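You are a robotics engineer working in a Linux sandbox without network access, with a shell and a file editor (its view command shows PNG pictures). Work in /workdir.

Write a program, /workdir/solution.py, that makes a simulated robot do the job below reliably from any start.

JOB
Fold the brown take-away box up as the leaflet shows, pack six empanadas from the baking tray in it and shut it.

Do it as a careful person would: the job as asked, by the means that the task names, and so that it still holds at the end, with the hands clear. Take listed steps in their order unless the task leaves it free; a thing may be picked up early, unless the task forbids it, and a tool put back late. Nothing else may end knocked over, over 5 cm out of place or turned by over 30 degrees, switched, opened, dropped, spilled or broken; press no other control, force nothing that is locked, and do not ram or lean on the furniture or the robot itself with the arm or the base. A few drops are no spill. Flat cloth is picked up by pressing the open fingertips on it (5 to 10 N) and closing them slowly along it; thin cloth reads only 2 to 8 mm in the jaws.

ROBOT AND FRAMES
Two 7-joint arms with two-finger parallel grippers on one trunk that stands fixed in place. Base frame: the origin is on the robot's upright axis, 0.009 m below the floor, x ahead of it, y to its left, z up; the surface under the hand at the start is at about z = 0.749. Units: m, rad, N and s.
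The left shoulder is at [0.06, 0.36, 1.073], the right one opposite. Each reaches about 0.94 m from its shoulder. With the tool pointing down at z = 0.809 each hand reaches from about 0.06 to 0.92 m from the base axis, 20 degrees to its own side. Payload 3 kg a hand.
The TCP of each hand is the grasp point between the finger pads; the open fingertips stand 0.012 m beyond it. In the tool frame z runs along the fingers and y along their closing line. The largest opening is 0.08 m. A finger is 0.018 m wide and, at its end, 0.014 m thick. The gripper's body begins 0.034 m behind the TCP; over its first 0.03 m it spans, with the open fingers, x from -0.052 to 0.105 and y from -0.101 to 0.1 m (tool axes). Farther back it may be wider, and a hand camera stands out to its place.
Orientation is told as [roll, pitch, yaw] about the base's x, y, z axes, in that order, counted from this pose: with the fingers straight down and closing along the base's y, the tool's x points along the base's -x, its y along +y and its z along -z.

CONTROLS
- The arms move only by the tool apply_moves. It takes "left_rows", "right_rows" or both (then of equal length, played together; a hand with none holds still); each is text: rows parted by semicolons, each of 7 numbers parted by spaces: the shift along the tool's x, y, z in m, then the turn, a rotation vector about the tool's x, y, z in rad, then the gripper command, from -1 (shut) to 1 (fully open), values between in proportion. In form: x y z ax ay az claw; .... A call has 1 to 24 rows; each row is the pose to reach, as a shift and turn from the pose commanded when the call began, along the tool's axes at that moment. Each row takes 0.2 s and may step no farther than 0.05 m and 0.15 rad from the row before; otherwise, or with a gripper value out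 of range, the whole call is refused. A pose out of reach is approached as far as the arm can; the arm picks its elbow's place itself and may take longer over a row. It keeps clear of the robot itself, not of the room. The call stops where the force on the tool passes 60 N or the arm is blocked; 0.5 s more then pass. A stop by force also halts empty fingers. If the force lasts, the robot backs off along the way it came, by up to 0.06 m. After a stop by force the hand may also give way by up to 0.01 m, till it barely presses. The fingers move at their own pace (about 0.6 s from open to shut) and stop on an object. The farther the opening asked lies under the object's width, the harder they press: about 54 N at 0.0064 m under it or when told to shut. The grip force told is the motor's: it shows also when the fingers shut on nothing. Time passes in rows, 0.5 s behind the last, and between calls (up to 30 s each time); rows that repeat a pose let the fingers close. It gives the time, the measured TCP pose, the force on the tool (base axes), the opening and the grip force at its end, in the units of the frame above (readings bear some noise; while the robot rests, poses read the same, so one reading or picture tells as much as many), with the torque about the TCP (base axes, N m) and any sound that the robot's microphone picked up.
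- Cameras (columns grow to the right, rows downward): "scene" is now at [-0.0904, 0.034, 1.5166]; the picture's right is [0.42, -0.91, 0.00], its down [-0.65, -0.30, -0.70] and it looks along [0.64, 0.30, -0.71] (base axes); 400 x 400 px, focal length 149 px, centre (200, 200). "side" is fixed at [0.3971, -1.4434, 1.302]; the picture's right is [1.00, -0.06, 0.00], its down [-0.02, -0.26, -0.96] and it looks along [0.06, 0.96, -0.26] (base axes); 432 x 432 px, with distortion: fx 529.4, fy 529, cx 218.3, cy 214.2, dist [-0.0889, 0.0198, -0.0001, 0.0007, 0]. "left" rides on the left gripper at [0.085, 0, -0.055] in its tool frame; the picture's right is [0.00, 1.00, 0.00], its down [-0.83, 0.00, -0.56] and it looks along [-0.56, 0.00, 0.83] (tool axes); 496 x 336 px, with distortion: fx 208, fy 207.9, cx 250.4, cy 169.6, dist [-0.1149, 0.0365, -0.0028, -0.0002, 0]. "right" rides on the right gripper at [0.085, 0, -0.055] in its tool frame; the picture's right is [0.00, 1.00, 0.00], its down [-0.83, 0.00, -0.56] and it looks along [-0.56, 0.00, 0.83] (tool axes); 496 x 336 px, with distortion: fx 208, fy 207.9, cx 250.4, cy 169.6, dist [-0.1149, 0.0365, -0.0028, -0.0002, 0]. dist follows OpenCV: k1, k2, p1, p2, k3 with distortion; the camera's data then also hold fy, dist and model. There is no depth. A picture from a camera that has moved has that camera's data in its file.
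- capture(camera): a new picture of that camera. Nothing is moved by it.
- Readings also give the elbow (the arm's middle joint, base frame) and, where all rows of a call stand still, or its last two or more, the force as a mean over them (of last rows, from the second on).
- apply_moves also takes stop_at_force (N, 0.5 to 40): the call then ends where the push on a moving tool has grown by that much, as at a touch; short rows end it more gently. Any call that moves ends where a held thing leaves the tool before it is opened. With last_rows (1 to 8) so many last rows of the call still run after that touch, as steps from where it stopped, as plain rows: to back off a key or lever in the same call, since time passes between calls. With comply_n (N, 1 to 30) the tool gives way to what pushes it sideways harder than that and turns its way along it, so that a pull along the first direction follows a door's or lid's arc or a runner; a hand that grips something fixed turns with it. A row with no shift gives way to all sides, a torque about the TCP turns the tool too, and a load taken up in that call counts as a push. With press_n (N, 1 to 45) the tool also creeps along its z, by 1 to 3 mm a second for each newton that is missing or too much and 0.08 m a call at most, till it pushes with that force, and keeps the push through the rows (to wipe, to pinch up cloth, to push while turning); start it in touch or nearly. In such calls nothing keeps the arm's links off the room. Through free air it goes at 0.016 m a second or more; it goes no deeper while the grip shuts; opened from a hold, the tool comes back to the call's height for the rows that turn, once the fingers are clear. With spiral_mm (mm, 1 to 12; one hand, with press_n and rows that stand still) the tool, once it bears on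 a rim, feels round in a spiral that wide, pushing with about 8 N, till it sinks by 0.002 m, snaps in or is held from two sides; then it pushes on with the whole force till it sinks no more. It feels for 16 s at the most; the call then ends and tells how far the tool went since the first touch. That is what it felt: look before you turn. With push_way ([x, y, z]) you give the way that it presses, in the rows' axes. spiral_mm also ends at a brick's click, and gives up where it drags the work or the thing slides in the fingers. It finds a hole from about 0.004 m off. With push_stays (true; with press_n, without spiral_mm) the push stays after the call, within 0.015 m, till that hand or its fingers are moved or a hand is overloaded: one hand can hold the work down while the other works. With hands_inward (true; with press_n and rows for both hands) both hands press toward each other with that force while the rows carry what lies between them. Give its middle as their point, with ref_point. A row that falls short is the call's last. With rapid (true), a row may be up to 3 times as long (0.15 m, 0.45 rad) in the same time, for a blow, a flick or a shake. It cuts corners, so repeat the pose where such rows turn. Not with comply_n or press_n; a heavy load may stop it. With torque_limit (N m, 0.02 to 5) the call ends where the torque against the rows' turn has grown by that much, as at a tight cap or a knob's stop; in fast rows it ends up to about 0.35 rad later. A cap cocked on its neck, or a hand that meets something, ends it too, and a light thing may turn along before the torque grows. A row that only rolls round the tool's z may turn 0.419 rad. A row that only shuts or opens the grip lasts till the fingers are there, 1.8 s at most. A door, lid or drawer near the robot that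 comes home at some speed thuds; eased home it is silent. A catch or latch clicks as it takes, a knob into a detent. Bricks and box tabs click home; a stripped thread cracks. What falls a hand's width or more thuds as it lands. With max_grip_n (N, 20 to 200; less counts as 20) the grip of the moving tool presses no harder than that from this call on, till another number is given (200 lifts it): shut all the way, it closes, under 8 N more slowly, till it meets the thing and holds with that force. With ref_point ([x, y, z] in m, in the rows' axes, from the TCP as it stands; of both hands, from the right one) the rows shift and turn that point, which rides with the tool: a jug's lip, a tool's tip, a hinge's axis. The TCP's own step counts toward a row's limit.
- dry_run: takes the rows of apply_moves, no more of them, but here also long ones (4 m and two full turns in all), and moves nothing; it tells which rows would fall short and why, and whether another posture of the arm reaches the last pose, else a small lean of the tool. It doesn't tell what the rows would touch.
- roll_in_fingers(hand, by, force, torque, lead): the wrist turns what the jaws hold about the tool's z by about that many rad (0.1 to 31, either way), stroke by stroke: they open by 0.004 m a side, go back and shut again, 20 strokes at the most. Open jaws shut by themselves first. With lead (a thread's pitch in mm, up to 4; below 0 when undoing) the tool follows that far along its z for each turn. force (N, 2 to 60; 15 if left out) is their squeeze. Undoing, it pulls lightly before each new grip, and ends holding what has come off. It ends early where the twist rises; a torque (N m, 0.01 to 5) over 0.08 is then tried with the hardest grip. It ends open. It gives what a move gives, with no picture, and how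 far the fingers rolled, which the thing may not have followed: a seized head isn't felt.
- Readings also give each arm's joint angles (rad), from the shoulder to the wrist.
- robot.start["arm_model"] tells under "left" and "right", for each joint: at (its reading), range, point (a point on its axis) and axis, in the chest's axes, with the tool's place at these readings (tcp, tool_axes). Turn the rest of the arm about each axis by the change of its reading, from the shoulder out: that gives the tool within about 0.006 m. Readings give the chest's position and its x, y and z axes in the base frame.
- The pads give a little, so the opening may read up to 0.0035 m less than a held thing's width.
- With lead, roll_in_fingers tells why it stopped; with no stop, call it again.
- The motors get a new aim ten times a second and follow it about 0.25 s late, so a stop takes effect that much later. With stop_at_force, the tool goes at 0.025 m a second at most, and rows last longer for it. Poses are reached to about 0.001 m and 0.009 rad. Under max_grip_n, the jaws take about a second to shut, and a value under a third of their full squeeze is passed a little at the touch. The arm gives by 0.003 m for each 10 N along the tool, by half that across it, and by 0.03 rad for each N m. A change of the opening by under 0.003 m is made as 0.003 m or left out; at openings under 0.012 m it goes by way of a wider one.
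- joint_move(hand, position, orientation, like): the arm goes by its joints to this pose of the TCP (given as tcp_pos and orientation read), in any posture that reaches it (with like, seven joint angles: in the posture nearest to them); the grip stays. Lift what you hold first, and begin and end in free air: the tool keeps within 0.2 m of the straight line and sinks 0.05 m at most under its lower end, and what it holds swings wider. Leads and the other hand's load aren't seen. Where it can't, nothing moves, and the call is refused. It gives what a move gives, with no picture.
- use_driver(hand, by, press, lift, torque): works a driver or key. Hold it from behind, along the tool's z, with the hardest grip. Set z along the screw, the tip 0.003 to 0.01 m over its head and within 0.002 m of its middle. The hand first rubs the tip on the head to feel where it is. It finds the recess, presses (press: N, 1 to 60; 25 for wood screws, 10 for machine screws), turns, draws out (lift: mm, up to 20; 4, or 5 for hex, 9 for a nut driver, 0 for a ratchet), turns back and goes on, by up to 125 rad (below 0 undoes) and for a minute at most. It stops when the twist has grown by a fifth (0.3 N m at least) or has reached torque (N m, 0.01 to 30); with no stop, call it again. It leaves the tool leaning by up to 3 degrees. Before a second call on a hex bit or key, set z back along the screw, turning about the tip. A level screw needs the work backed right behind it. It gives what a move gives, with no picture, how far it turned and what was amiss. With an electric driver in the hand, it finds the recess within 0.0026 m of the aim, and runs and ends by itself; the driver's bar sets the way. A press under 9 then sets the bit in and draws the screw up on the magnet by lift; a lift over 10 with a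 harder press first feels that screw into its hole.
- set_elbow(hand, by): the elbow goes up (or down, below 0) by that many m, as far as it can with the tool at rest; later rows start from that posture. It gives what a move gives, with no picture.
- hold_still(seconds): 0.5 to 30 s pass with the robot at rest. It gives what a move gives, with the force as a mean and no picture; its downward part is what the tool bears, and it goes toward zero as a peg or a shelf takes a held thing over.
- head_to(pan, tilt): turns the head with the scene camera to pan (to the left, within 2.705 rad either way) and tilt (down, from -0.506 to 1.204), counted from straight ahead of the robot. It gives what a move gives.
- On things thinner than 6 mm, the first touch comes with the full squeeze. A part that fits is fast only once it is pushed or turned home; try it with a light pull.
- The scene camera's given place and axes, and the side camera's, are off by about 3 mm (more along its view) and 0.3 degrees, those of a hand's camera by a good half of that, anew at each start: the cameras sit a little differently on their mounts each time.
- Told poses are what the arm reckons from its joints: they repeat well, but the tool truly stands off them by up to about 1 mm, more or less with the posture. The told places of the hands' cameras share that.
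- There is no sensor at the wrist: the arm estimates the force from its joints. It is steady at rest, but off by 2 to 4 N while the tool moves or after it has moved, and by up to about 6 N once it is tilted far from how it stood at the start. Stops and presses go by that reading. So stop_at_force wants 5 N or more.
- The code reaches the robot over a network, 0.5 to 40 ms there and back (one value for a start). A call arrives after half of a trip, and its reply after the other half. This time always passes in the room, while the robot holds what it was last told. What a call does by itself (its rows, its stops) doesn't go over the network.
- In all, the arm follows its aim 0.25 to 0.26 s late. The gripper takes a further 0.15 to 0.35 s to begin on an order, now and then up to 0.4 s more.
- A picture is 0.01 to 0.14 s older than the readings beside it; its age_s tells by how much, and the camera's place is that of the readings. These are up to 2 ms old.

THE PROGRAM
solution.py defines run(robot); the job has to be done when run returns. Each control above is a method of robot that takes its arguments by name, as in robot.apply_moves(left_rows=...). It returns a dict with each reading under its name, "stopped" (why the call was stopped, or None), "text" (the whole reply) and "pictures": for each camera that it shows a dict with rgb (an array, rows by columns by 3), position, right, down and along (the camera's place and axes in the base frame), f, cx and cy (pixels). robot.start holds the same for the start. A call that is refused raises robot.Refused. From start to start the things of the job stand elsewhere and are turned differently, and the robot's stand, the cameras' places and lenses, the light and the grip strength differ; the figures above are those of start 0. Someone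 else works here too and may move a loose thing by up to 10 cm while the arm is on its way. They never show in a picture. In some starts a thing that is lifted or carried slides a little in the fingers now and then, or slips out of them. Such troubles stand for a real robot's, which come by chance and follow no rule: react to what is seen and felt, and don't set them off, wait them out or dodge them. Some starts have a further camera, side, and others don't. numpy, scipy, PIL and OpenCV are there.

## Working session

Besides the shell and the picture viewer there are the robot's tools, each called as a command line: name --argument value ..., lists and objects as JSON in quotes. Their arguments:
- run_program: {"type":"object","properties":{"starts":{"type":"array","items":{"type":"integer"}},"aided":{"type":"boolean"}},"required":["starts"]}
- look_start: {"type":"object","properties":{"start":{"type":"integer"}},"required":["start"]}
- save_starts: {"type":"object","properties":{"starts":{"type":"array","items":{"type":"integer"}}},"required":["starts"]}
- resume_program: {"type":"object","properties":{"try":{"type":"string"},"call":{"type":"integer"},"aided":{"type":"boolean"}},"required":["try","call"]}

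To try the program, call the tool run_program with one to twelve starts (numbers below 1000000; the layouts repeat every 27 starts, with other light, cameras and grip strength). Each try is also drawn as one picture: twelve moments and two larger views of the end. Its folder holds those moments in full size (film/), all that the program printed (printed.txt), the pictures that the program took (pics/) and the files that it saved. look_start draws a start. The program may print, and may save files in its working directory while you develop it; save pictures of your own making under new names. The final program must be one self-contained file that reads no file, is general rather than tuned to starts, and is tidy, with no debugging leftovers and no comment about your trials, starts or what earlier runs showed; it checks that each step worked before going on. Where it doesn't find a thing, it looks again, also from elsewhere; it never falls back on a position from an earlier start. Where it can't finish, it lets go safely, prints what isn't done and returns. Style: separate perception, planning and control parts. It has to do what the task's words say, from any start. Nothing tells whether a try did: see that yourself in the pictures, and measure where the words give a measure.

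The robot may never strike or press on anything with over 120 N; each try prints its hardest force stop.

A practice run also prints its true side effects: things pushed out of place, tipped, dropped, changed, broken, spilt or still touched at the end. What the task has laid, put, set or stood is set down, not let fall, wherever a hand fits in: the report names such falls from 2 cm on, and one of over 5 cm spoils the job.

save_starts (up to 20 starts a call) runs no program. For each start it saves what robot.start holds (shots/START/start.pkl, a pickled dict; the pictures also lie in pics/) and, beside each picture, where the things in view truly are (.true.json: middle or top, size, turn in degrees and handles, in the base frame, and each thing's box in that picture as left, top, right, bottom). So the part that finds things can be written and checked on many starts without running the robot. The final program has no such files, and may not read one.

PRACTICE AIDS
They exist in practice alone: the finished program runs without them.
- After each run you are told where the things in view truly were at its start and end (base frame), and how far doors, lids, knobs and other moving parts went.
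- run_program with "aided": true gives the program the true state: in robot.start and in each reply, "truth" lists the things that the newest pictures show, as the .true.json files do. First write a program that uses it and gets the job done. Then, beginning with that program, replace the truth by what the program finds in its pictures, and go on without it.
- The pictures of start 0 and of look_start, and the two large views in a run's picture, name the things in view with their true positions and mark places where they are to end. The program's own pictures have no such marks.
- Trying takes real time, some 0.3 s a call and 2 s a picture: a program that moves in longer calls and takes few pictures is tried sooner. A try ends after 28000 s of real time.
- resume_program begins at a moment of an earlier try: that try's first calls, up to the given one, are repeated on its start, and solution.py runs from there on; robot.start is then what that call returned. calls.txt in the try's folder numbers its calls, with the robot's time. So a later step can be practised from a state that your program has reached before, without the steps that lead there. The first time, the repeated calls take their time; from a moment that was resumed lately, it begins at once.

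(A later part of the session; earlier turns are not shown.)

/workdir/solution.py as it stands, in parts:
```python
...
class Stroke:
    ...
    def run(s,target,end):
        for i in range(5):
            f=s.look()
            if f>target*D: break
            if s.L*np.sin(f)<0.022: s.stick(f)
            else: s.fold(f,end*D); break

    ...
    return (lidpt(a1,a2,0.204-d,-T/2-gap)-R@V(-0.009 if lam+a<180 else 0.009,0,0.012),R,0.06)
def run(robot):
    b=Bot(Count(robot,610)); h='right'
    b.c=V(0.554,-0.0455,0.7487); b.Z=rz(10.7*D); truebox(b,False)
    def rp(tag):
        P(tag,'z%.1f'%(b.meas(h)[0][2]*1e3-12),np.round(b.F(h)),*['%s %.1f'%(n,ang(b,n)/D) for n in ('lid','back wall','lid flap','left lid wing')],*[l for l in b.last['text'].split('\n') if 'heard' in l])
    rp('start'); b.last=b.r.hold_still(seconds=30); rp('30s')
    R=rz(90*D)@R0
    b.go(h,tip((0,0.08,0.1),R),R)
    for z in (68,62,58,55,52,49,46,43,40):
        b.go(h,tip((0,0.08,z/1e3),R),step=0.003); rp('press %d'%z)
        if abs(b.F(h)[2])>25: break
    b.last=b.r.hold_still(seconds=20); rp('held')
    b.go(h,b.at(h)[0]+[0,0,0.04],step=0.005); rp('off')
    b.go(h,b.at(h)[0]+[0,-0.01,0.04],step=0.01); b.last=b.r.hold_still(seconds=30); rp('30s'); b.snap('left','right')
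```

```bash
cd /workdir; cat src/base.py; cat src/e1.py; cat src/cam.py
```

```text
import numpy as np, cv2, pickle, time
from scipy.spatial.transform import Rotation as Rot, Slerp
np.set_printoptions(precision=4,suppress=True,linewidth=200)
R0 = np.diag([-1.0, 1.0, -1.0])
D=np.pi/180
def ori2R(o): return Rot.from_euler('xyz', o).as_matrix() @ R0
def R2ori(R): return Rot.from_matrix(R @ R0).as_euler('xyz')
def rz(a): return Rot.from_rotvec([0,0,a]).as_matrix()
def ry(a): return Rot.from_rotvec([0,a,0]).as_matrix()
def rx(a): return Rot.from_rotvec([a,0,0]).as_matrix()
def V(*a): return np.array(a,float)
class Bot:
    """poses are in a work frame (c, Z); widths in m"""
    def __init__(s, robot):
        s.r=robot; s.last=robot.start; s.cmd={}; s.w={}; s.c=np.zeros(3); s.Z=np.eye(3); s.n=0; s.pics=[]; s.ang={}
        for h in ('left','right'):
            s.sync(h); s.w[h]=min(0.08,max(0,s.last[h+'_width']))
    def measb(s,h): return np.array(s.last[h+'_tcp_pos']), ori2R(s.last[h+'_orientation'])
    def loc(s,pr): return s.Z.T@(pr[0]-s.c), s.Z.T@pr[1]
    def meas(s,h): return s.loc(s.measb(h))
    def at(s,h): return s.loc(s.cmd[h])
    def F(s,h): return s.Z.T@np.array(s.last[h+'_wrist_force'])
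    def sync(s,h): s.cmd[h]=s.measb(h)
    def play(s,step=0.04,rstep=0.14,opts={},**paths):
        n=len(next(iter(paths.values()))); seq={h:[] for h in paths}
        cur={h:(*s.cmd[h],s.w[h]) for h in paths}
        for i in range(n):
            nxt={}; m=1
            for h,P in paths.items():
                p,R,w=(list(P[i])+[None,None])[:3]
                p=cur[h][0] if p is None else s.c+s.Z@np.array(p,float); R=cur[h][1] if R is None else s.Z@R; w=cur[h][2] if w is None else w
                rv=Rot.from_matrix(cur[h][1].T@R).as_rotvec(); nxt[h]=(p,R,w,rv)
                m=max(m,int(np.ceil(max(np.linalg.norm(p-cur[h][0])/step,np.linalg.norm(rv)/rstep))))
            for h in paths:
                p,R,w,rv=nxt[h]; p0,Ra,w0=cur[h]
                seq[h]+=[(p0+(p-p0)*k/m,Ra@Rot.from_rotvec(rv*k/m).as_matrix(),w) for k in range(1,m+1)]
                cur[h]=(p,R,w)
        N=len(next(iter(seq.values())))
        for i in range(0,N,24):
            kw={}
            for h in paths:
                a,A=s.cmd[h]
                kw[h+'_rows']=';'.join(' '.join('%.5f'%v for v in [*(A.T@(q-a)),*Rot.from_matrix(A.T@Q).as_rotvec(),np.clip(w/0.04-1,-1,1)]) for q,Q,w in seq[h][i:i+24])
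            s.last=s.r.apply_moves(**kw,**opts); s.n+=1
            for h in paths:
                q,Q,w=seq[h][i:i+24][-1]; s.cmd[h]=(q,Q); s.w[h]=w
            std=('time','chest','head','stops so','hardest')+tuple(h+k for h in ('left','right') for k in ('_tcp','_ori','_wrist_force:','_moment','_width','_grip','_joint','_elbow','_mean',' joints allow'))
            extra=[l for l in s.last['text'].split('\n') if not l.startswith(std)]
            if extra: print('   #%d'%s.n,' / '.join(extra).replace('the force on the tool changed by as much as was asked; the commanded pose now lies on the row','touch')[:260])
            for h in paths:
                e=np.linalg.norm(s.measb(h)[0]-s.cmd[h][0])
                if not s.last['stopped'] and 'press_n' not in opts and e>0.009+np.linalg.norm(s.F(h))*0.0007:
                    s.log('SHORT',h); raise SystemExit
            if s.last['stopped'] or 'press_n' in opts:
                for h in paths: s.sync(h)
            if s.last['stopped']: break
        return s.last
    def go(s,h,p,R=None,w=None,step=0.04,**opts):
        return s.play(step=step,opts=opts,**{h:[(p,R,w)]})
    def snap(s,*cams):
        for c in cams:
            r=s.r.capture(camera=c); s.n+=1; s.pics.append(r['pictures'][c])
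            if 'truth' in r: s.last['truth']=r['truth']
    def log(s,tag,*hs):
        o='#%d %s '%(s.n,tag)
        for h in hs: o+='%s p%s e%s F%s w%.1f '%(h[0],np.round(s.meas(h)[0]*1e3,1),np.round((s.meas(h)[0]-s.at(h)[0])*1e3,1),np.round(s.F(h),1),s.last[h+'_width']*1e3)
        print(o+s.tstr())
    def tstr(s):
        o=[]
        for t in s.last.get('truth',[]):
            if t['name']=='brown take-away box':
                v='box%s y%.0f t%s'%(np.round(s.Z.T@(np.array(t['centre'])-s.c)*1e3).astype(int),t['yaw'],t['tilt'])
                if s.ang.get('box')!=v: o.append(v)
                s.ang['box']=v
            if 'now' in t:
                n=''.join(x[0] for x in t['name'][20:].split()).upper()
                if abs(s.ang.get(n,0)-t['now'])>0.5: o.append('%s=%.0f'%(n,t['now']))
                s.ang[n]=t['now']
        return ' '.join(o)
def boxframe(truth):
    b=[t for t in truth if t['name']=='brown take-away box'][0]
    return np.array(b['centre']), rz(np.radians(b['yaw']+180))
TIP=V(0,0,0.012)
def tip(p,R,off=TIP): return np.array(p,float)-R@off
PIV={'right side':(-0.106,0),'left side':(0.106,0),'back wall':(0,-0.1057),'front wall':(0,0.1056)}
PIVF={'lid':(0,-0.158),'lid flap':(0,-0.361),'right lid wing':(-0.1025,-0.2597),'left lid wing':(0.1025,-0.2597)}
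def truebox(b,flat=True):
    A=[];B=[]
    for t in b.last['truth']:
        n=t['name'][20:]
        if t['name']=='brown take-away box': A.append((0,0));B.append(t['centre'][:2]); y0=(t['yaw']+180)*D
        P=PIV.get(n) or (flat and PIVF.get(n))
        if P: A.append(P);B.append(t['pivot'][:2])
    A=np.array(A);B=np.array(B); a=A-A.mean(0);c=B-B.mean(0)
    w=0.01
    y=np.arctan2((a[:,0]*c[:,1]-a[:,1]*c[:,0]).sum()+w*np.sin(y0),(a*c).sum()+w*np.cos(y0))
    b.Z=rz(y); b.c=np.r_[B.mean(0)-b.Z[:2,:2]@A.mean(0),b.c[2]]
T=0.0024; FT=0.014
LOG=open('log.txt','w')
NC=[0]
def P(*a): print('#%d'%NC[0],*a,file=LOG,flush=True)
class Count:
    def __init__(s,r,n=0): s.r=r; s.start=r.start; NC[0]=n
    def __getattr__(s,k):
        def f(**kw): NC[0]+=1; return getattr(s.r,k)(**kw)
        return f
def ang(b,name):
    if name=='roll': return ang(b,'wall top')+ang(b,'inner wall')
    for t in b.last['truth']:
        if t['name'][20:]==name: return t['now']*D
    return np.nan
class Stroke:
    def __init__(s,b,h,name,hinge,out,L,yaw,verbose=1):
        s.b,s.h,s.name,s.hinge,s.L,s.v=b,h,name,hinge,L,verbose
        s.u=V(np.cos(out),np.sin(out),0); s.ax=np.cross(V(0,0,1),-s.u)
        s.R1=rz(yaw)@R0; s.s=np.sign(s.R1[:,1]@-s.u)
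    def pose(s,th,w,pr):
        R=Rot.from_rotvec(s.ax*th).as_matrix()@s.R1
        return (V(*s.hinge,T-pr)-s.u*s.uA-R@V(0,s.s*(w/2+FT),0.012),R,w)
    def rep(s,tag,lvl=1):
        b,h,L,u=s.b,s.h,s.L,s.u
        if lvl>s.v and not b.last['stopped']: return
        p,R=b.meas(h); wm=b.last[h+'_width']; bx=[t for t in b.last['truth'] if t['name']=='brown take-away box'][0]
        sh=(b.Z.T@(np.array(bx['centre'])-b.c))@u
        th=np.arcsin(-s.s*R[2,1]); A=p+R@V(0,s.s*wm/2,0.012); B=p+R@V(0,-s.s*wm/2,0.012); f=ang(b,s.name)
        E=V(*s.hinge,T/2)+u*(sh+L*np.cos(f))+V(0,0,L*np.sin(f)); e=E-B
        P('%-5s th%.1f phi%.0f w%.1f g%.0f Fz%.0f M%.2f a%.0f gap%.0f h%.1f sh%.0f'%(tag,th/D,f/D,wm*1e3,b.last[h+'_grip_force'],b.F(h)[2],s.M(),((V(*s.hinge,0)-A)@u+sh)*1e3,e@R[:,1]*s.s*1e3,-e@R[:,2]*1e3,sh*1e3),b.last['stopped'] or '')
    def mv(s,*p,**k): s.b.play(**k,**{s.h:list(p)})
    def look(s):
        b,h=s.b,s.h; truebox(b); s.uA=0.03
        s.mv((b.at(h)[0]*[1,1,0]+[0,0,0.14],),s.pose(0,0.08,-0.13)); b.snap(h); truebox(b)
        return ang(b,s.name)
    def M(s): return -(s.b.Z.T@np.array(s.b.last[s.h+'_moment']))@s.ax
    def th(s): return np.arcsin(-s.s*s.b.meas(s.h)[1][2,1])
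    def g(s): return s.b.last[s.h+'_grip_force']
    def step(s,th,pr):
        w=s.b.last[s.h+'_width']-0.0032; s.mv(*[s.pose(th,w,pr)]*3); s.rep('step',2); return w
    def stick(s,phi0,thmax=33,Fz=30,gap=0.004,hold=3):
        b,L=s.b,s.L
        a=0.079-gap-L*np.cos(phi0); w=0.079; s.uA=a+FT
        flat=L*np.sin(phi0)<0.003
        th=-2*D if flat else 3*D; pr=0.013
        P('--- stick',s.name,'phi0 %.0f a %.0f'%(phi0/D,a*1e3))
        s.mv(s.pose(th,w,-0.06),s.pose(th,w,-0.006)); s.mv(s.pose(th,w,pr),step=0.003); s.rep('press',2)
        if flat:
            t0=s.th()
            for i in range(8):
                th+=(1.5 if i==0 else 0.5)*D; pr+=np.clip((Fz-b.F(s.h)[2])*0.0002,-0.001,0.002); s.mv(s.pose(th,w,pr)); s.rep('lean',2)
                if s.th()-t0>0.2*D: break
            th-=s.th()-t0+0.7*D; s.mv(s.pose(th,w,pr)); s.rep('back',2)
        for i in range(5):
            w=s.step(th,pr)
            if s.g()>8: break
        while th<thmax*D-1e-6:
            th+=(7 if th<2*D else 3)*D; pr+=np.clip((Fz-b.F(s.h)[2])*0.0002,-0.001,0.002)
            s.mv(s.pose(th,w,pr)); s.rep('tilt',2)
            n=0
            while s.g()<10 and n<2: w=s.step(th,pr); n+=1
            if s.g()<2: break
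        b.last=b.r.hold_still(seconds=hold); s.rep('held')
        s.off(th,w)
    def off(s,th,w):
        p,R,_=s.pose(th,w,-0.002)
        s.mv((p,R,w),(p,R,w),(p,R,w),(p+[0,0,0.002],R,0.08),(p+[0,0,0.002],R,0.08),(p+[0,0,0.002],R,0.08),(p+[0,0,0.01]+s.u*0.01,R,0.08),(p+[0,0,0.08]+s.u*0.02,R,0.08)); s.rep('off')
    def fold(s,phi0,phi1,Fz=28,gap=0.005,hold=5,thend=25,amax=0.05):
        b,L=s.b,s.L
        th0=np.clip(np.arcsin((L*np.sin(phi0)-0.028)/0.094),0*D,20*D)
        s.uA=min(amax+FT,(0.079-gap+FT-L*np.cos(phi0-th0))/np.cos(th0)); w=0.079; pr=0.013
        P('--- fold',s.name,'phi0 %.0f a %.0f'%(phi0/D,(s.uA-FT)*1e3))
        s.mv(s.pose(th0,w,-0.06),s.pose(th0,w,-0.006)); s.mv(s.pose(th0,w,pr),step=0.003); s.rep('press',2)
        rows=[]; path=[]
        phis=np.arange(phi0,phi1+0.01,0.5*D)
        for phi in phis:
            th=np.clip(0.6*(phi-(45 if L>0.046 else 70)*D),th0,thend*D); d=phi-th
            hh=s.uA*np.sin(th)+(0.018 if d<np.pi/2 else 0.001)
            wn=s.uA*np.cos(th)+min(L,hh/np.sin(d))*np.cos(d)+T/2/np.sin(d)*(hh/np.sin(d)<L)-FT-0.001
            while w-wn>0.0036 or phi==phis[-1] and w-wn>0.0015:
                w-=0.0036
                rows+=[s.pose(th,w,pr)]*2; path.append((th,w,phi))
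                if len(rows)>=6 or phi==phis[-1]:
                    s.mv(*rows); rows=[]; s.rep('f%.0f'%(phi/D),2)
                    pr+=np.clip((Fz-b.F(s.h)[2])*0.0002,-0.002,0.002)
        if rows: s.mv(*rows)
        b.last=b.r.hold_still(seconds=hold); s.rep('held')
        back=[q for q in path[::-1] if q[2]>0.68*(phi1-13*D)-10*D]
        s.mv(*[s.pose(th,w,pr*0.5) for th,w,_ in back]); s.rep('back',2)
        s.off(*back[-1][:2])
    def run(s,target,end):
        for i in range(5):
            f=s.look()
            if f>target*D: break
            if s.L*np.sin(f)<0.022: s.stick(f)
            else: s.fold(f,end*D); break

def up(b,h,z=0.14): b.go(h,b.at(h)[0]*[1,1,0]+[0,0,max(z,b.at(h)[0][2])])
def hold(b,h,x,y,yaw,pr=0.012,w=0.079):
    R=rz(yaw*D)@R0; up(b,h)
    b.play(**{h:[(tip((x,y,0.13),R),R,w),(tip((x,y,T+0.005),R),R,w)]}); b.go(h,tip((x,y,T-pr),R),R,step=0.003)
def angs(b): return ' '.join('%s=%.0f'%(''.join(x[0] for x in t['name'][20:].split()).upper(),t['now']) for t in b.last['truth'] if 'now' in t and abs(t['now'])>0.6)+''.join(' box%s y%.0f t%s'%(np.round(b.Z.T@(np.array(t['centre'])-b.c)*1e3).astype(int),t['yaw'],t['tilt']) for t in b.last['truth'] if t['name']=='brown take-away box')
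def rep(b,h,tag): P(tag,'F',np.round(b.F(h)).astype(int),'w%.1f g%.0f'%(b.last[h+'_width']*1e3,b.last[h+'_grip_force']),angs(b),(b.last['stopped'] or '')[:90])
def ear(b,h,sx,sy,yaw,psi=28,z=0.025,v=False):
    truebox(b); R=rz(yaw*D)@R0
    def Q(p,q,w=79,z=z): return (tip((sx*(0.106-(p-w/2)/1e3),sy*(0.103+q/1e3),z),R),R,w/1e3)
    def mv(*a,step=0.006): b.play(step=step,**{h:list(a)})
    up(b,h); mv(Q(-26+79,45,z=0.12),step=0.04); b.snap(h); mv(Q(-26+79,45,z=0.014),step=0.03)
    mv(Q(79,45,z=0.014),Q(22+79,35,z=0.016)); v and rep(b,h,'ear a')
    mv(*[Q(36+79,10,z=0.018)]*6); v and rep(b,h,'ear b')
    mv(Q(36+79,62),Q(32,62,44),step=0.02); v and rep(b,h,'ear b2')
    mv(Q(32,12,44),Q(26,8,38)); v and rep(b,h,'ear b3')
    mv(Q(26,-28,38)); v and rep(b,h,'ear c')
    w=2.6+37*np.tan(psi*D)
    mv(Q(w-3,-28,w),*[Q(w-3,-28,w)]*22); rep(b,h,'ear d')
    mv(Q(26,-28,38),Q(26,-28,38),Q(26,-28,38),Q(26,22,38)); mv(Q(26,22,38,0.12),step=0.03); rep(b,h,'ear e')
def rep2(b,h,tag): P(tag,'F',np.round(b.F(h)).astype(int),angs(b),(b.last['stopped'] or '')[:90],*[l for l in b.last['text'].split('\n') if 'heard' in l])
def lidpt(a1,a2,r,n,x=0):
    """point r along lid from lid hinge, n off the lid's inner face"""
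    H=V(x,-0.1057-0.0523*np.cos(a1*D),T/2+0.0523*np.sin(a1*D)); a=(a1+a2)*D
    return H+r*V(0,-np.cos(a),np.sin(a))+n*V(0,np.sin(a),np.cos(a))
def lift_lid(b):
    truebox(b); R=rz(-90*D)@R0
    b.play(left=[(tip((-0.106,0.06,0.13),R),R,0.04),(tip((-0.106,0.06,0.025),R),R,0.04)]); b.play(left=[(None,None,0)],opts=dict(max_grip_n=20)); rep(b,'left','held')
    def G(a,w,n=0.032):
        return (lidpt(a,0,0.155,n,-0.1025),rx(-(a-18)*D)@rz(90*D)@R0,w)
    h='right'; up(b,h); b.play(right=[G(0,0.04,0.13),G(0,0.04)]); b.play(right=[G(0,0)],opts=dict(max_grip_n=20)); rep(b,h,'held'); b.snap('scene')
    for a in (10,30,55):
        b.play(right=[G(a-10,0),G(a-5,0),G(a,0)],step=0.01); rep2(b,h,'lift %d'%a)
    b.last=b.r.hold_still(seconds=4)
    b.play(right=[G(a,0) for a in (45,35,25)],step=0.01); rep2(b,h,'back')
    b.play(right=[G(25,0.04)]); p,R,_=G(25,0); b.play(right=[(p-R[:,2]*0.06,)]); rep2(b,h,'free')
def pack(b,h='left'):
    truebox(b); b.snap('scene'); E=[t for t in b.last['truth'] if t['name']=='empanada']; W=0.041
    E.sort(key=lambda t:t['centre'][1]); P(len(E))
    for t,(x,y) in zip(E,[(0.051,0.072),(0.051,-0.075),(-0.051,0.072),(-0.051,-0.075),(0.051,0),(-0.051,0)]):
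        p=b.Z.T@(np.array(t['centre'])-b.c)*[1,1,0]; R=b.Z.T@rz((t['yaw']-180)*D)@R0
        b.play(left=[(p+[0,0,0.1],R,0.055),(p+[0,0,0.0045+0.012+0.006],R,0.055)],opts=dict(max_grip_n=200))
        w=W-0.0004
        for i in range(4):
            b.play(left=[(None,None,w)]*4)
            if b.last[h+'_grip_force']>2.5: break
            b.play(left=[(None,None,w+0.005)]); w-=0.0008
        g=b.last[h+'_grip_force']; y0=np.clip(y,-0.035,0.035)
        for q in ((p+[0,0,0.09],R),(V(x,y0,0.09),R0),(V(x,y0,0.0235),R0)):
            while b.play(left=[q],step=0.015)['stopped']: pass
        rep2(b,h,'placed g%.1f'%g)
        b.play(left=[(None,None,W+0.005)]*3); s=np.sign(y)
        b.play(left=[(V(x,y0,0.048),)],step=0.015)
        if s:
            y1=y0-s*(W/2+0.02)
            b.play(left=[(V(x,y1,0.048),None,0)]*6+[(V(x,y1,0.0235),),(V(x,y-s*(W/2+0.014),0.0235),),(V(x,y-s*(W/2+0.018),0.0235),)],step=0.008)
        b.play(left=[(b.at(h)[0]*[1,1,0]+[0,0,0.1],)]); b.snap(h)
    for t in b.last['truth']:
        if t['name']=='empanada': P(np.round(b.Z.T@(np.array(t['centre'])-b.c)*1e3),t['yaw'],t['tilt'])
def GL(a1,a2,gap=0):
    a=a1+a2; d=np.interp(a,(10,40,120),(0.014,0.022,0.03))
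    lam=np.interp(a,(8,22,70,110,180),(33,50,45,45,5)); R=rx(lam*D)@rz(90*D)@R0
    if lam+a<90: return (lidpt(a1,a2,0.204+gap,-T/2)-R@V(-0.009,0,0.012-d),R,0.06)
    return (lidpt(a1,a2,0.204-d,-T/2-gap)-R@V(-0.009 if lam+a<180 else 0.009,0,0.012),R,0.06)
def cam_axes(p): return np.array([p['right'],p['down'],p['along']],float)
def project(p,X):
    X=np.asarray(X,float); q=(X-np.asarray(p['position']))@cam_axes(p).T
    z=np.maximum(q[...,2],1e-6); x=q[...,0]/z; y=q[...,1]/z
    k1,k2,p1,p2,k3=p.get('dist',np.zeros(5))
    r2=x*x+y*y; d=1+r2*(k1+r2*(k2+r2*k3))
    u=x*d+2*p1*x*y+p2*(r2+2*x*x); v=y*d+p1*(r2+2*y*y)+2*p2*x*y
    return np.stack([u*p['f']+p['cx'],v*p.get('fy',p['f'])+p['cy']],-1)
```

```bash
cd /workdir; for r in 024 031 033 040 042 043; do echo "=== $r"; python - <<EOF
import glob
s=open(glob.glob('runs/${r}_*/solution.py')[0]).read()
i=s.find('def run(robot')
j=s.find('def raise_front')
if '$r' in ('024','031') and j>0: 
    k=s.find('def lidpt'); 
    print(s[j:])
else: print(s[i:])
EOF
done; cat tools/c.py; cat tools/lays.py; cat tools/ov.py
```

```text
=== 024
def raise_front(b,h,x=0):
    truebox(b)
    def G(f1,tl,w,r=0.0584,dz=0):
        H3=V(x,0.1056+r*np.cos(f1*D),T/2+r*np.sin(f1*D)+dz); R=rx(tl*D)@R0
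        return (H3-R[:,2]*0.034,R,w)
    def mv(*a,step=0.008,**k): b.play(step=step,opts=k,**{h:list(a)})
    up(b,h); mv(G(0,0,0.05,dz=0.1),G(0,0,0.05),step=0.03); mv(G(0,0,0.0),max_grip_n=20); rep(b,h,'pinch')
    for rng in ((10,20,30),(40,50,60),(70,80,88)):
        mv(*[G(f,f*0.15,0,r=0.055) for f in rng]); rep(b,h,'lift %d'%rng[-1])
    b.last=b.r.hold_still(seconds=4)
    mv(*[G(f,f*0.15,0,r=0.057) for f in (70,50)]); rep(b,h,'back')
    p,R,_=G(50,7,0.04); mv((p,R,0.04)); mv((p-R[:,2]*0.05,R,0.04),step=0.02); rep(b,h,'free')
def roll(b,h,x=0):
    truebox(b)
    def B(y,z,lam,w):
        R=rx(-lam*D)@R0; w=w/1e3
        return (V(x,y/1e3,z/1e3)-R@V(0,w/2,0.012),R,w)
    def mv(*a,step=0.006,**k): b.play(step=step,rstep=0.1,opts=k,**{h:list(a)})
    mv(B(210,130,0,42),B(210,45,35,42),step=0.03); rep(b,h,'start')
    mv(B(140,45,35,42)); rep(b,h,'r1')
    mv(B(108,45,35,42)); rep(b,h,'r2'); b.snap(h)
    mv(B(108,40,15,42)); rep(b,h,'r3')
    mv(B(108,34,5,38),B(108,30,0,34),B(108,30,0,34)); rep(b,h,'r4'); b.snap(h)
    mv(B(108,24,0,28),B(108,24,0,28),B(108,18,0,22),B(108,18,0,22)); rep(b,h,'r5')
    mv(*[B(108,15,0,15)]*3); rep(b,h,'r6')
    mv(*[(B(108,14,0,8)[0],None,0)]*6,max_grip_n=20); rep(b,h,'r7'); b.snap(h)
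    mv(*[(B(108,14,0,8)[0],None,0)]*6,max_grip_n=45); rep(b,h,'r8')
    mv((B(108,6,0,8)[0],None,0),step=0.002); rep(b,h,'r9')
    mv((B(108,14,0,8)[0],None,0)); mv((None,None,0.03)); rep(b,h,'open')
    up(b,h); rep(b,h,'up'); b.snap(h)
def run(robot):
    b=Bot(Count(robot,227))
    b.c=V(0.554,-0.0455,0.7487); b.Z=rz(10.7*D); truebox(b)
    hold(b,'right',0,-0.147,90)
    raise_front(b,'left'); roll(b,'left')

=== 031
def raise_front(b,h,x=0):
    truebox(b)
    def G(f1,tl,w,r=0.0584,dz=0):
        H3=V(x,0.1056+r*np.cos(f1*D),T/2+r*np.sin(f1*D)+dz); R=rx(tl*D)@R0
        return (H3-R[:,2]*0.034,R,w)
    def mv(*a,step=0.008,**k): b.play(step=step,opts=k,**{h:list(a)})
    up(b,h); mv(G(0,0,0.05,dz=0.1),G(0,0,0.05),step=0.03); mv(G(0,0,0.0),max_grip_n=20); rep(b,h,'pinch')
    for rng in ((10,20,30),(40,50,60),(70,80,88)):
        mv(*[G(f,f*0.15,0,r=0.055) for f in rng]); rep(b,h,'lift %d'%rng[-1])
    b.last=b.r.hold_still(seconds=4)
    mv(*[G(f,f*0.15,0,r=0.057) for f in (70,50)]); rep(b,h,'back')
    p,R,_=G(50,7,0.04); mv((p,R,0.04)); mv((p-R[:,2]*0.05,R,0.04),step=0.02); rep(b,h,'free')
def roll(b,h,x=0):
    truebox(b)
    def B(y,z,lam,w):
        R=rx(-lam*D)@R0; w=w/1e3
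        return (V(x,y/1e3,z/1e3)-R@V(0,w/2,0.012),R,w)
    def mv(*a,step=0.006,**k): b.play(step=step,rstep=0.1,opts=k,**{h:list(a)})
    mv(B(210,130,0,42),B(210,45,35,42),step=0.03); rep(b,h,'start')
    mv(B(140,45,35,42)); rep(b,h,'r1')
    mv(B(108,45,35,42)); rep(b,h,'r2'); b.snap(h)
    mv(B(108,40,15,42)); rep(b,h,'r3')
    mv(B(108,34,5,38),B(108,30,0,34),B(108,30,0,34)); rep(b,h,'r4'); b.snap(h)
    mv(B(108,24,0,28),B(108,24,0,28),B(108,18,0,22),B(108,18,0,22)); rep(b,h,'r5')
    mv(*[B(108,15,0,15)]*3); rep(b,h,'r6')
    mv(*[(B(108,14,0,8)[0],None,0)]*6,max_grip_n=20); rep(b,h,'r7'); b.snap(h)
    mv(*[(B(108,14,0,8)[0],None,0)]*6,max_grip_n=45); rep(b,h,'r8')
    mv((B(108,6,0,8)[0],None,0),step=0.002); rep(b,h,'r9')
    mv((B(108,14,0,8)[0],None,0)); mv((None,None,0.03)); rep(b,h,'open')
    up(b,h); rep(b,h,'up'); b.snap(h)
def run(robot):
    b=Bot(Count(robot,252)); h='left'
    b.c=V(0.554,-0.0455,0.7487); b.Z=rz(10.7*D); truebox(b)
    def rep(b,h,tag): P(tag,'y%.1f z%.1f WT%.1f IW%.1f FW%.1f'%(b.meas(h)[0][1]*1e3,b.meas(h)[0][2]*1e3-12,ang(b,'wall top')/D,ang(b,'inner wall')/D,ang(b,'front wall')/D),np.round(b.F(h)),'w%.1f g%.0f'%(b.last[h+'_width']*1e3,b.last[h+'_grip_force']),b.last['stopped'] or '',[l for l in b.last['text'].split('\n') if 'sound' in l or 'click' in l or 'heard' in l])
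    def rel(dz,w,n=1,m=0,**k):
        b.last=b.r.apply_moves(left_rows=';'.join('0 0 %.5f 0 0 0 %.4f'%(dz/1e3*min(1,(i+1)/n),w/40-1) for i in range(n+m)),**k); b.sync(h); b.w[h]=w/1e3; rep(b,h,'dz%g w%g'%(dz,w))
    rel(0,11.5,6); rel(10,11.5,5); rel(6,11.5,3); rel(3,11.5,2,20); rel(-7,11.5,3)
    rel(0,8.1,8)
    for i in range(6):
        rel(3,8.1,2)
        if b.F(h)[2]>48: break
    rel(0,8.1,15)
    rel(0,11.5,8)
    rel(-10,11.5,5); rel(0,60,6)
    up(b,h); rep(b,h,'up'); b.snap(h); rep(b,h,'up')

=== 033
def run(robot):
    b=Bot(Count(robot,424)); h='left'
    b.c=V(0.554,-0.0455,0.7487); b.Z=rz(10.7*D); truebox(b)
    for name,hinge,out,L,yaw in (('lid flap',(0,-0.361),-90,0.0445,0),('left lid wing',(0.1025,-0.275),0,0.0435,90)):
        s=Stroke(b,'right',name,hinge,out*D,L,yaw*D,1); s.run(80,155); P('rest',s.look()/D)
    b.snap('scene')

=== 040
def run(robot):
    b=Bot(Count(robot,562)); h='right'
    b.c=V(0.554,-0.0455,0.7487); b.Z=rz(10.7*D); b.snap('scene'); truebox(b)
    R=rx(-18*D)@rz(-90*D)@R0
    b.play(left=[(tip((-0.106,0.10,0.13),R),R,0.04),(tip((-0.106,0.075,0.028),R),R,0.04)]); b.play(left=[(None,None,0)],opts=dict(max_grip_n=20)); rep(b,'left','held')
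    def G(a,w,n=0.032):
        return (lidpt(a,0,0.155,n,-0.1025),rx(-(a-18)*D)@rz(90*D)@R0,w)
    up(b,h); b.play(right=[G(0,0.04,0.13),G(0,0.04)]); b.play(right=[G(0,0)],opts=dict(max_grip_n=20)); rep(b,h,'held'); b.snap('scene')
    b.play(right=[G(a,0) for a in range(5,66,5)],step=0.01); rep2(b,h,'lift')
    b.last=b.r.hold_still(seconds=6)
    b.play(right=[G(a,0) for a in (55,45,35,25,15)],step=0.015); rep2(b,h,'back')
    b.play(right=[G(15,0.04)]); p,R,_=G(15,0); b.play(right=[(p-R[:,2]*0.06,)]); rep2(b,h,'free')
    G=GL; p,R,w=G(8,0,0.015)
    b.play(right=[(V(0,-0.42,0.16),rz(90*D)@R0),(p+[0,-0.02,0.06],R,w),(p,R,w)]); rep2(b,h,'under'); b.snap('scene')
    b.play(right=[G(a,0) for a in range(8,91,5)],step=0.01); rep2(b,h,'push')
    b.play(right=[G(90,a) for a in range(5,31,5)],step=0.01); rep2(b,h,'push')
    b.snap('scene')
    b.play(left=[(None,None,0.04)]); rep2(b,h,'left open'); b.play(left=[(V(-0.106,0.12,0.10),),(V(-0.106,0.27,0.14),)]); rep2(b,h,'left free'); b.snap('left')
    for a in (45,55,65,70,75,80,85,90,92):
        b.play(right=[G(90,a-2),G(90,a)],step=0.006); rep2(b,h,'push %d'%a)
        if a in (55,70,80): b.snap('left')
        if abs(b.F(h)[2])>20: break
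    b.snap('scene','left')
    b.last=b.r.hold_still(seconds=5)
    b.go(h,b.at(h)[0]+[0,0,0.03],step=0.005); rep2(b,h,'off')
    b.go(h,b.at(h)[0]+[0,-0.03,0.08],step=0.01); rep2(b,h,'off'); b.snap('left')

=== 042
def run(robot):
    b=Bot(Count(robot,592)); h='right'
    b.c=V(0.554,-0.0455,0.7487); b.Z=rz(10.7*D); truebox(b,False)
    def rp(tag):
        t=[t for t in b.last['truth'] if t['name'][20:]=='lid'][0]
        rep2(b,h,tag+' tip%s lidpiv%s FL%s'%(np.round(b.meas(h)[0]*1e3),np.round(b.Z.T@(np.array(t['pivot'])-b.c)*1e3),np.round(b.F('left'))))
    b.go(h,b.at(h)[0]+V(0,-15,-6)/1e3,step=0.003); rp('start')
    R=rx(-45*D)@rz(-90*D)@R0
    def Q(y,z): return (V(0,y/1e3,z/1e3)-R@V(-0.009,0,0.012),R,0.05)
    b.play(left=[Q(160,100),Q(115,84)])
    for y in (103,99,95,91):
        b.play(left=[Q(y,84)],step=0.003); rp('left %d'%y)
    for d in ((0,-8),(0,-6),(0,-6),(0,-8),(0,-8),(0,-6),(0,-4),(0,-4),(0,-4),(0,-4)):
        b.go(h,b.at(h)[0]+V(0,*d)/1e3,step=0.003); rp(str(d))
        if abs(b.F(h)[2])>20: break
    b.play(left=[Q(160,110)]); b.snap('left')
    b.last=b.r.hold_still(seconds=5)
    b.go(h,b.at(h)[0]+[0,0,0.03],step=0.005); rp('off')
    b.go(h,b.at(h)[0]+[0,-0.01,0.04],step=0.01); rp('off'); b.snap('left')

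=== 043
def run(robot):
    b=Bot(Count(robot,610)); h='right'
    b.c=V(0.554,-0.0455,0.7487); b.Z=rz(10.7*D); truebox(b,False)
    def rp(tag):
        P(tag,'z%.1f'%(b.meas(h)[0][2]*1e3-12),np.round(b.F(h)),*['%s %.1f'%(n,ang(b,n)/D) for n in ('lid','back wall','lid flap','left lid wing')],*[l for l in b.last['text'].split('\n') if 'heard' in l])
    rp('start'); b.last=b.r.hold_still(seconds=30); rp('30s')
    R=rz(90*D)@R0
    b.go(h,tip((0,0.08,0.1),R),R)
    for z in (68,62,58,55,52,49,46,43,40):
        b.go(h,tip((0,0.08,z/1e3),R),step=0.003); rp('press %d'%z)
        if abs(b.F(h)[2])>25: break
    b.last=b.r.hold_still(seconds=20); rp('held')
    b.go(h,b.at(h)[0]+[0,0,0.04],step=0.005); rp('off')
    b.go(h,b.at(h)[0]+[0,-0.01,0.04],step=0.01); b.last=b.r.hold_still(seconds=30); rp('30s'); b.snap('left','right')

import sys; sys.path.insert(0,'/workdir/src')
exec(open('/workdir/src/base.py').read()); exec(open('/workdir/src/cam.py').read())
np.set_printoptions(precision=4,suppress=True,linewidth=200)
import json,glob,numpy as np
for n in range(27):
    T={}
    E={}
    for f in glob.glob(f'/workdir/shots/{n}/pics/*.true.json'):
        d=json.load(open(f))['things']
        for t in d:
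            if t['name']=='empanada': E[tuple(t['centre'])]=t
            else: T[t['name']]=t
    b=T.get('brown take-away box') or T['brown take-away box inside']; c=np.array(b.get('centre',b.get('top'))); y=np.radians(b['yaw']+180); R=np.array([[np.cos(y),-np.sin(y)],[np.sin(y),np.cos(y)]])
    w=lambda a:(a+180)%360-180
    def rel(t): return '%s y%.0f'%(np.round((np.array(t['centre'][:2])-c[:2])@R*1e3).astype(int),w(t['yaw']-b['yaw']-180)) if t else '-'
    dl=[np.linalg.norm(np.array(k[:2])-[0.06,0.36]) for k in E]
    print(n,c[:2],w(b['yaw']+180),'leaf',rel(T.get('box leaflet')),'tray',rel(T.get('baking tray')),len(E),'%.2f'%max(dl+[0]),[k for k in T if not k.startswith('brown') and k not in('box leaflet','baking tray')])
print(T.get('box leaflet'))
import pickle, json, numpy as np, cv2, glob
for s in range(27):
    d=pickle.load(open(f'shots/{s}/start.pkl','rb'))
    T=json.load(open(f'shots/{s}/pics/000_scene.true.json'))['things']
    b=[t for t in T if t['name']=='brown take-away box'][0]
    tr=([t for t in T if t['name']=='baking tray']+[dict(centre=0,size=0,yaw=0)])[0]
    e=[t for t in T if t['name']=='empanada']
    lf=[(t['centre'],t['size'],t['yaw'],t['tilt']) for t in T if 'leaflet' in t['name']]
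    print(s,b['centre'],b['size'],b['yaw'],'| tray',tr['centre'],tr['size'],tr['yaw'],len(e),e[0]['size'] if e else 0,'side' in d['pictures'],lf, [t['name'][20:] for t in T if t['name'].startswith('brown')] if s in (3,4,9) else '')
for cam in ['scene','side','left','right']:
    ims=[]
    for s in range(27):
        d=pickle.load(open(f'shots/{s}/start.pkl','rb'))
        if cam in d['pictures']:
            im=d['pictures'][cam]['rgb'][:,:,::-1].copy()
            cv2.putText(im,str(s),(5,20),0,0.7,(0,0,255),2)
            ims.append(im)
    while len(ims)%12: ims.append(ims[0]*0)
    for k in range(len(ims)//12):
        cv2.imwrite(f'v/ov_{cam}{k}.png',np.vstack([np.hstack(ims[k*12+r*4:k*12+r*4+4]) for r in range(3)]))
```

View /workdir/start0/pics/000_scene.png

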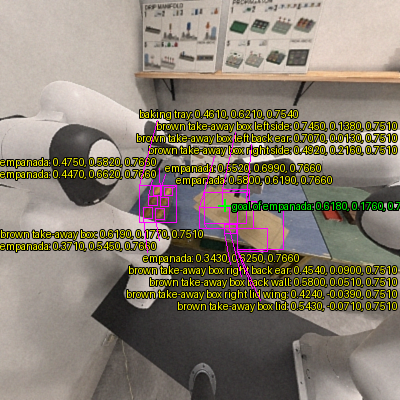

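View /workdir/start0/pics/000_right.png

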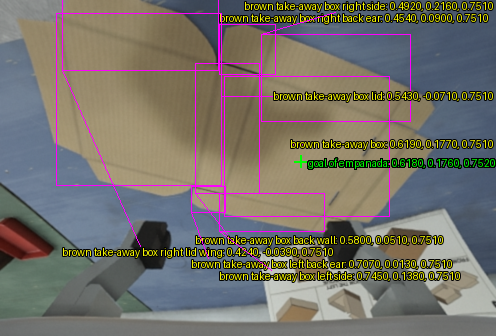

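```bash
cd /workdir; python tools/lays.py; cat tools/lay.py; ls v | head -100; python -c "
import pickle
d=pickle.load(open('shots/0/start.pkl','rb'))
print(d['arm_model'])
print({k:v for k,v in d['pictures']['left'].items() if k!='rgb'})
print({k:v for k,v in d['pictures']['scene'].items() if k!='rgb'})
print(d['text'])
"
```

```text
0 [0.619 0.177] -17.0 leaf - tray [-281  378] y-54 6 0.60 []
1 [0.662 0.118] -23.0 leaf - tray [-191  294] y96 6 0.66 []
2 [0.598 0.103] -16.0 leaf - tray [-91 372] y-100 6 0.67 []
3 [ 0.494 -0.052] -16.0 leaf [297 -30] y-77 tray [ -8 449] y87 6 0.67 []
4 [ 0.537 -0.146] -9.0 leaf [ 314 -115] y-92 tray [  4 386] y-113 6 0.67 []
5 [0.611 0.116] -16.0 leaf - tray [-132  375] y-21 6 0.66 []
6 [ 0.631 -0.024] 2.0 leaf - tray - 6 0.81 []
7 [ 0.655 -0.059] -6.0 leaf - tray - 6 0.84 []
8 [0.597 0.127] 21.0 leaf - tray [102 352] y-109 6 0.64 []
9 [0.534 0.075] -23.0 leaf - tray - 6 0.68 []
10 [0.511 0.181] -5.0 leaf - tray [-97 347] y-77 6 0.54 []
11 [0.626 0.026] 10.0 leaf - tray [140 321] y-113 6 0.76 []
12 [ 0.526 -0.425] -44.0 leaf - tray - 6 0.90 []
13 [ 0.554 -0.045] 11.0 leaf - tray - 6 0.69 []
14 [ 0.583 -0.088] -10.0 leaf - tray - 6 0.73 []
15 [0.606 0.083] 1.0 leaf - tray [ 66 407] y87 6 0.74 []
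16 [ 0.571 -0.07 ] 11.0 leaf - tray - 6 0.67 []
17 [0.496 0.123] -24.0 leaf [328 250] y-53 tray [-99 347] y-54 6 0.62 []
18 [0.539 0.033] -18.0 leaf - tray [-55 445] y-22 6 0.68 []
19 [ 0.661 -0.086] -28.0 leaf - tray [-77 359] y71 6 0.81 []
20 [0.599 0.009] -36.0 leaf - tray [-191  315] y-50 6 0.68 []
21 [0.606 0.156] 18.0 leaf - tray [104 400] y88 6 0.68 []
22 [0.602 0.179] 11.0 leaf - tray [-59 443] y-174 6 0.55 []
23 [0.492 0.034] 16.0 leaf - tray [215 420] y-113 6 0.66 []
24 [0.603 0.078] 13.0 leaf - tray - 6 0.74 []
25 [0.614 0.123] -4.0 leaf - tray [-100  401] y-70 6 0.61 []
26 [0.566 0.131] -7.0 leaf - tray [-154  431] y125 6 0.57 []
None
exec(open('/workdir/tools/c.py').read())
import json
s=0.004
xs=np.arange(1.25,-0.05,-s); ys=np.arange(1.0,-0.95,-s)
Y,X=np.meshgrid(ys,xs)
ims=[]
px=lambda x,y:(int((ys[0]-y)/s),int((xs[0]-x)/s))
for k in range(27):
    d=pickle.load(open(f'/workdir/shots/{k}/start.pkl','rb'))
    T=json.load(open(f'/workdir/shots/{k}/pics/000_scene.true.json'))['things']
    c,Z=boxframe(T)
    W=np.stack([X,Y,0*X+c[2]],-1)
    p=d['pictures']['side']
    uv=project(p,W).astype(np.float32)-0.5
    im=cv2.remap(p['rgb'],uv[...,0],uv[...,1],cv2.INTER_LINEAR)[:,:,::-1].copy()
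    p=d['pictures']['scene']
    uv=project(p,W).astype(np.float32)-0.5
    im=cv2.remap(p['rgb'],uv[...,0],uv[...,1],cv2.INTER_LINEAR)[:,:,::-1].copy()
    for y,col in ((0.36,(0,0,255)),(-0.36,(0,255,0))):
        cv2.circle(im,px(0.06,y),int(0.79/s),col,1); cv2.circle(im,px(0.06,y),4,col,-1)
    o=np.array([[.158,.16],[.1,.16],[.1,.215],[-.1,.215],[-.1,.16],[-.158,.16],[-.158,-.16],[-.146,-.34],[-.085,-.405],[.085,-.405],[.146,-.34],[.158,-.16]])@Z[:2,:2].T+c[:2]
    cv2.polylines(im,[np.array([px(*q) for q in o])],True,(255,0,255),1)
    for t in T:
        if t['name']=='empanada': cv2.circle(im,px(*t['centre'][:2]),3,(0,255,255),-1)
    cv2.putText(im,str(k),(5,20),0,0.7,(0,0,255),2)
    ims.append(im)
ims.append(ims[0]*0)
cv2.imwrite('/workdir/v/a.png',np.vstack([np.hstack(ims[r*4:r*4+4]) for r in range(4)]))
cv2.imwrite('/workdir/v/b.png',np.vstack([np.hstack(ims[r*4:r*4+4]) for r in range(4,7)]))
a.png
b.png
ov_left0.png
ov_left1.png
ov_left2.png
ov_right0.png
ov_right1.png
ov_right2.png
ov_scene0.png
ov_scene1.png
ov_scene2.png
ov_side0.png
ov_side1.png
ov_side2.png
{'left': {'at': [-0.25901, -0.4372, -0.02496, 2.56267, -0.01257, 1.01613, -0.27384], 'range': [[-2.86234, 2.86234], [-1.72788, 1.72788], [-2.86234, 2.86234], [0.10472, 3.03687], [-2.86234, 2.86234], [-0.57596, 3.12414], [-3.64774, 2.07694]], 'point': [[0.06, 0.36, 0.0], [0.06, 0.36, 0.0], [-0.0693, 0.3257, 0.2863], [0.0024, 0.3469, 0.3212], [0.3581, 0.4483, 0.1891], [0.3581, 0.4483, 0.1891], [0.4427, 0.4722, 0.0821]], 'axis': [[0.0, 0.0, -1.0], [-0.256, 0.9667, 0.0], [0.4093, 0.1084, -0.9059], [-0.2778, 0.9606, -0.0105], [-0.8181, -0.2308, 0.5267], [-0.2714, 0.9625, 0.0002], [0.0001, -0.0001, 1.0]], 'slides': [False, False, False, False, False, False, False], 'tcp': [0.4427, 0.4722, -0.0179], 'tool_axes':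 [[-1.0, -0.001, 0.0001], [-0.001, 1.0, 0.0001], [-0.0001, 0.0001, -1.0]]}, 'right': {'at': [0.71175, 0.37298, 0.07208, 1.78093, -0.03107, 0.98838, 0.79622], 'range': [[-2.86234, 2.86234], [-1.72788, 1.72788], [-2.86234, 2.86234], [0.10472, 3.03687], [-2.86234, 2.86234], [-0.57596, 3.12414], [-3.64774, 2.07694]], 'point': [[0.06, -0.36, 0.0], [0.06, -0.36, 0.0], [0.1472, -0.2848, 0.2943], [0.2013, -0.2302, 0.2643], [0.4592, 0.0296, 0.122], [0.4592, 0.0296, 0.122], [0.5208, 0.0926, 0.0151]], 'axis': [[0.0, 0.0, 1.0], [-0.6532, 0.7572, 0.0], [0.276, 0.2381, 0.9312], [-0.7023, 0.7114, 0.0263], [0.5842, 0.597, -0.5498], [-0.7146, 0.6996, 0.0004], [-0.0001, 0.0005, -1.0]], 'slides': [False, False, False, False, False, False, False], 'tcp': [0.5208, 0.0926, -0.0849], 'tool_axes': [[-1.0, 0.0002, 0.0001], [0.0002, 1.0, 0.0005], [-0.0001, 0.0005, -1.0]]}}
{'position': array([0.3579, 0.4735, 1.1099]), 'right': array([-9.e-04,  1.e+00,  4.e-04]), 'down': array([8.272e-01, 4.000e-04, 5.621e-01]), 'along': array([ 5.621e-01,  8.000e-04, -8.272e-01]), 'f': 208.0, 'cx': 250.4, 'cy': 169.6, 'fy': 207.9, 'dist': array([-0.1149,  0.0365, -0.0028, -0.0002,  0.    ]), 'model': 'radial', 'age_s': 0.104}
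{'position': array([-0.0904,  0.034 ,  1.5166]), 'right': array([ 0.4201, -0.9075,  0.    ]), 'down': array([-0.6452, -0.2987, -0.7032]), 'along': array([ 0.6382,  0.2955, -0.7109]), 'f': 149.1, 'cx': 200.0, 'cy': 200.0, 'age_s': 0.085}
time: 0.0
left_tcp_pos: [0.4427, 0.4723, 1.055]
left_orientation: [0.0, 0.0, 0.002]
left_wrist_force: [0.0, 0.0, 0.0]
left_moment: [0.0, 0.0, 0.0]
left_width: 0.0802
left_grip_force: 0.1
left_joint angles: [-0.258, -0.438, -0.024, 2.562, -0.012, 1.016, -0.274]
left_elbow: [0.002, 0.3469, 1.3939]
right_tcp_pos: [0.5207, 0.0928, 0.9881]
right_orientation: [0.0, 0.0, 0.0]
right_wrist_force: [0.0, 0.0, 0.0]
right_moment: [0.0, 0.0, 0.0]
right_width: 0.0802
right_grip_force: 0.1
right_joint angles: [0.712, 0.374, 0.072, 1.78, -0.031, 0.988, 0.796]
right_elbow: [0.201, -0.23, 1.337]
chest position: [-0.0001, 0.0001, 1.0727]
chest axes: [[1.0, 0.0003, 0.0], [-0.0003, 1.0, 0.0], [0.0, 0.0, 1.0]]
head pan, tilt: [0.433, 0.791]
```

```bash
cd /workdir; ls runs/043_start13 runs/043_start13/pics; cat shots/0/pics/000_scene.true.json | head -c 5000; tail -5 runs/043_start13/calls.txt | cut -c1-300
```

```text
runs/043_start13:
calls.txt
film
film.png
log.txt
pics
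printed.txt
solution.py

runs/043_start13/pics:
679_left.json
679_left.png
697_left.json
697_left.png
698_right.json
698_right.png
{"time_s": 0.0, "things": [{"name": "brown take-away box", "centre": [0.619, 0.177, 0.751], "size": [0.212, 0.211, 0.002], "yaw": 163.0, "tilt": 0, "foot_top_z": [0.749, 0.752], "box": [204, 192, 246, 223]}, {"name": "empanada", "centre": [0.58, 0.619, 0.766], "size": [0.094, 0.047, 0.025], "yaw": -163.0, "tilt": 0, "foot_top_z": [0.753, 0.778], "box": [164, 187, 172, 195]}, {"name": "brown take-away box inside", "top": [0.618, 0.176, 0.752], "size": [0.186, 0.176], "yaw": 163.0}, {"name": "empanada", "centre": [0.447, 0.662, 0.766], "size": [0.094, 0.047, 0.025], "yaw": -166.0, "tilt": 0, "foot_top_z": [0.753, 0.778], "box": [148, 196, 157, 205]}, {"name": "empanada", "centre": [0.552, 0.699, 0.766], "size": [0.094, 0.047, 0.025], "yaw": -158.0, "tilt": 0, "foot_top_z": [0.753, 0.778], "box": [153, 186, 161, 195]}, {"name": "empanada", "centre": [0.475, 0.582, 0.766], "size": [0.094, 0.047, 0.025], "yaw": -159.0, "tilt": 0, "foot_top_z": [0.753, 0.778], "box": [160, 197, 168, 206]}, {"name": "empanada", "centre": [0.371, 0.545, 0.766], "size": [0.094, 0.047, 0.025], "yaw": -164.0, "tilt": 0, "foot_top_z": [0.753, 0.778], "box": [155, 208, 164, 219]}, {"name": "empanada", "centre": [0.343, 0.625, 0.766], "size": [0.094, 0.047, 0.025], "yaw": -157.0, "tilt": 0, "foot_top_z": [0.753, 0.778], "box": [143, 207, 152, 218]}, {"name": "brown take-away box right back ear", "centre": [0.454, 0.09, 0.751], "handles": [[0.451, 0.068, 0.751]], "moves": "turns", "axis": [-0.96, 0.29, 0.0], "pivot": [0.461, 0.118, 0.751], "now": 0.0, "shut_open": [90.0, 0.0], "box": [224, 224, 236, 233]}, {"name": "brown take-away box back wall", "centre": [0.58, 0.051, 0.751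], "moves": "turns", "axis": [-0.96, 0.29, 0.0], "pivot": [0.588, 0.076, 0.751], "now": -0.0, "shut_open": [90.0, 0.0], "box": [229, 205, 253, 228]}, {"name": "brown take-away box right side", "centre": [0.492, 0.216, 0.751], "moves": "turns", "axis": [0.29, 0.96, 0.0], "pivot": [0.517, 0.208, 0.751], "now": 0.0, "shut_open": [90.0, 0.0], "box": [199, 207, 229, 228]}, {"name": "brown take-away box right lid wing", "centre": [0.424, -0.039, 0.751], "handles": [[0.405, -0.046, 0.751]], "moves": "turns", "axis": [0.29, 0.96, 0.0], "pivot": [0.445, -0.041, 0.751], "now": 0.0, "shut_open": [90.0, 0.0], "box": [237, 228, 267, 251]}, {"name": "brown take-away box lid", "centre": [0.543, -0.071, 0.751], "moves": "turns", "axis": [-0.96, 0.29, 0.0], "pivot": [0.572, 0.026, 0.751], "now": 0.0, "shut_open": [90.0, 0.0], "box": [237, 209, 283, 249]}, {"name": "brown take-away box left back ear", "centre": [0.707, 0.013, 0.751], "handles": [[0.69, -0.005, 0.751]], "moves": "turns", "axis": [-0.96, 0.29, 0.0], "pivot": [0.716, 0.04, 0.751], "now": 0.0, "shut_open": [90.0, 0.0], "box": [246, 201, 256, 209]}, {"name": "brown take-away box left side", "centre": [0.745, 0.138, 0.751], "moves": "turns", "axis": [-0.29, -0.96, 0.0], "pivot": [0.72, 0.146, 0.751], "now": 0.0, "shut_open": [90.0, 0.0], "box": [222, 189, 249, 205]}, {"name": "baking tray", "centre": [0.461, 0.621, 0.754], "size": [0.185, 0.344, 0.009], "yaw": -71.0, "tilt": 0, "foot_top_z": [0.749, 0.758], "box": [139, 185, 176, 222]}]}623 1004.3 s apply_moves
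624 1005.8 s apply_moves
625 1036.3 s hold_still
626 1036.3 s capture
627 1036.3 s capture
```

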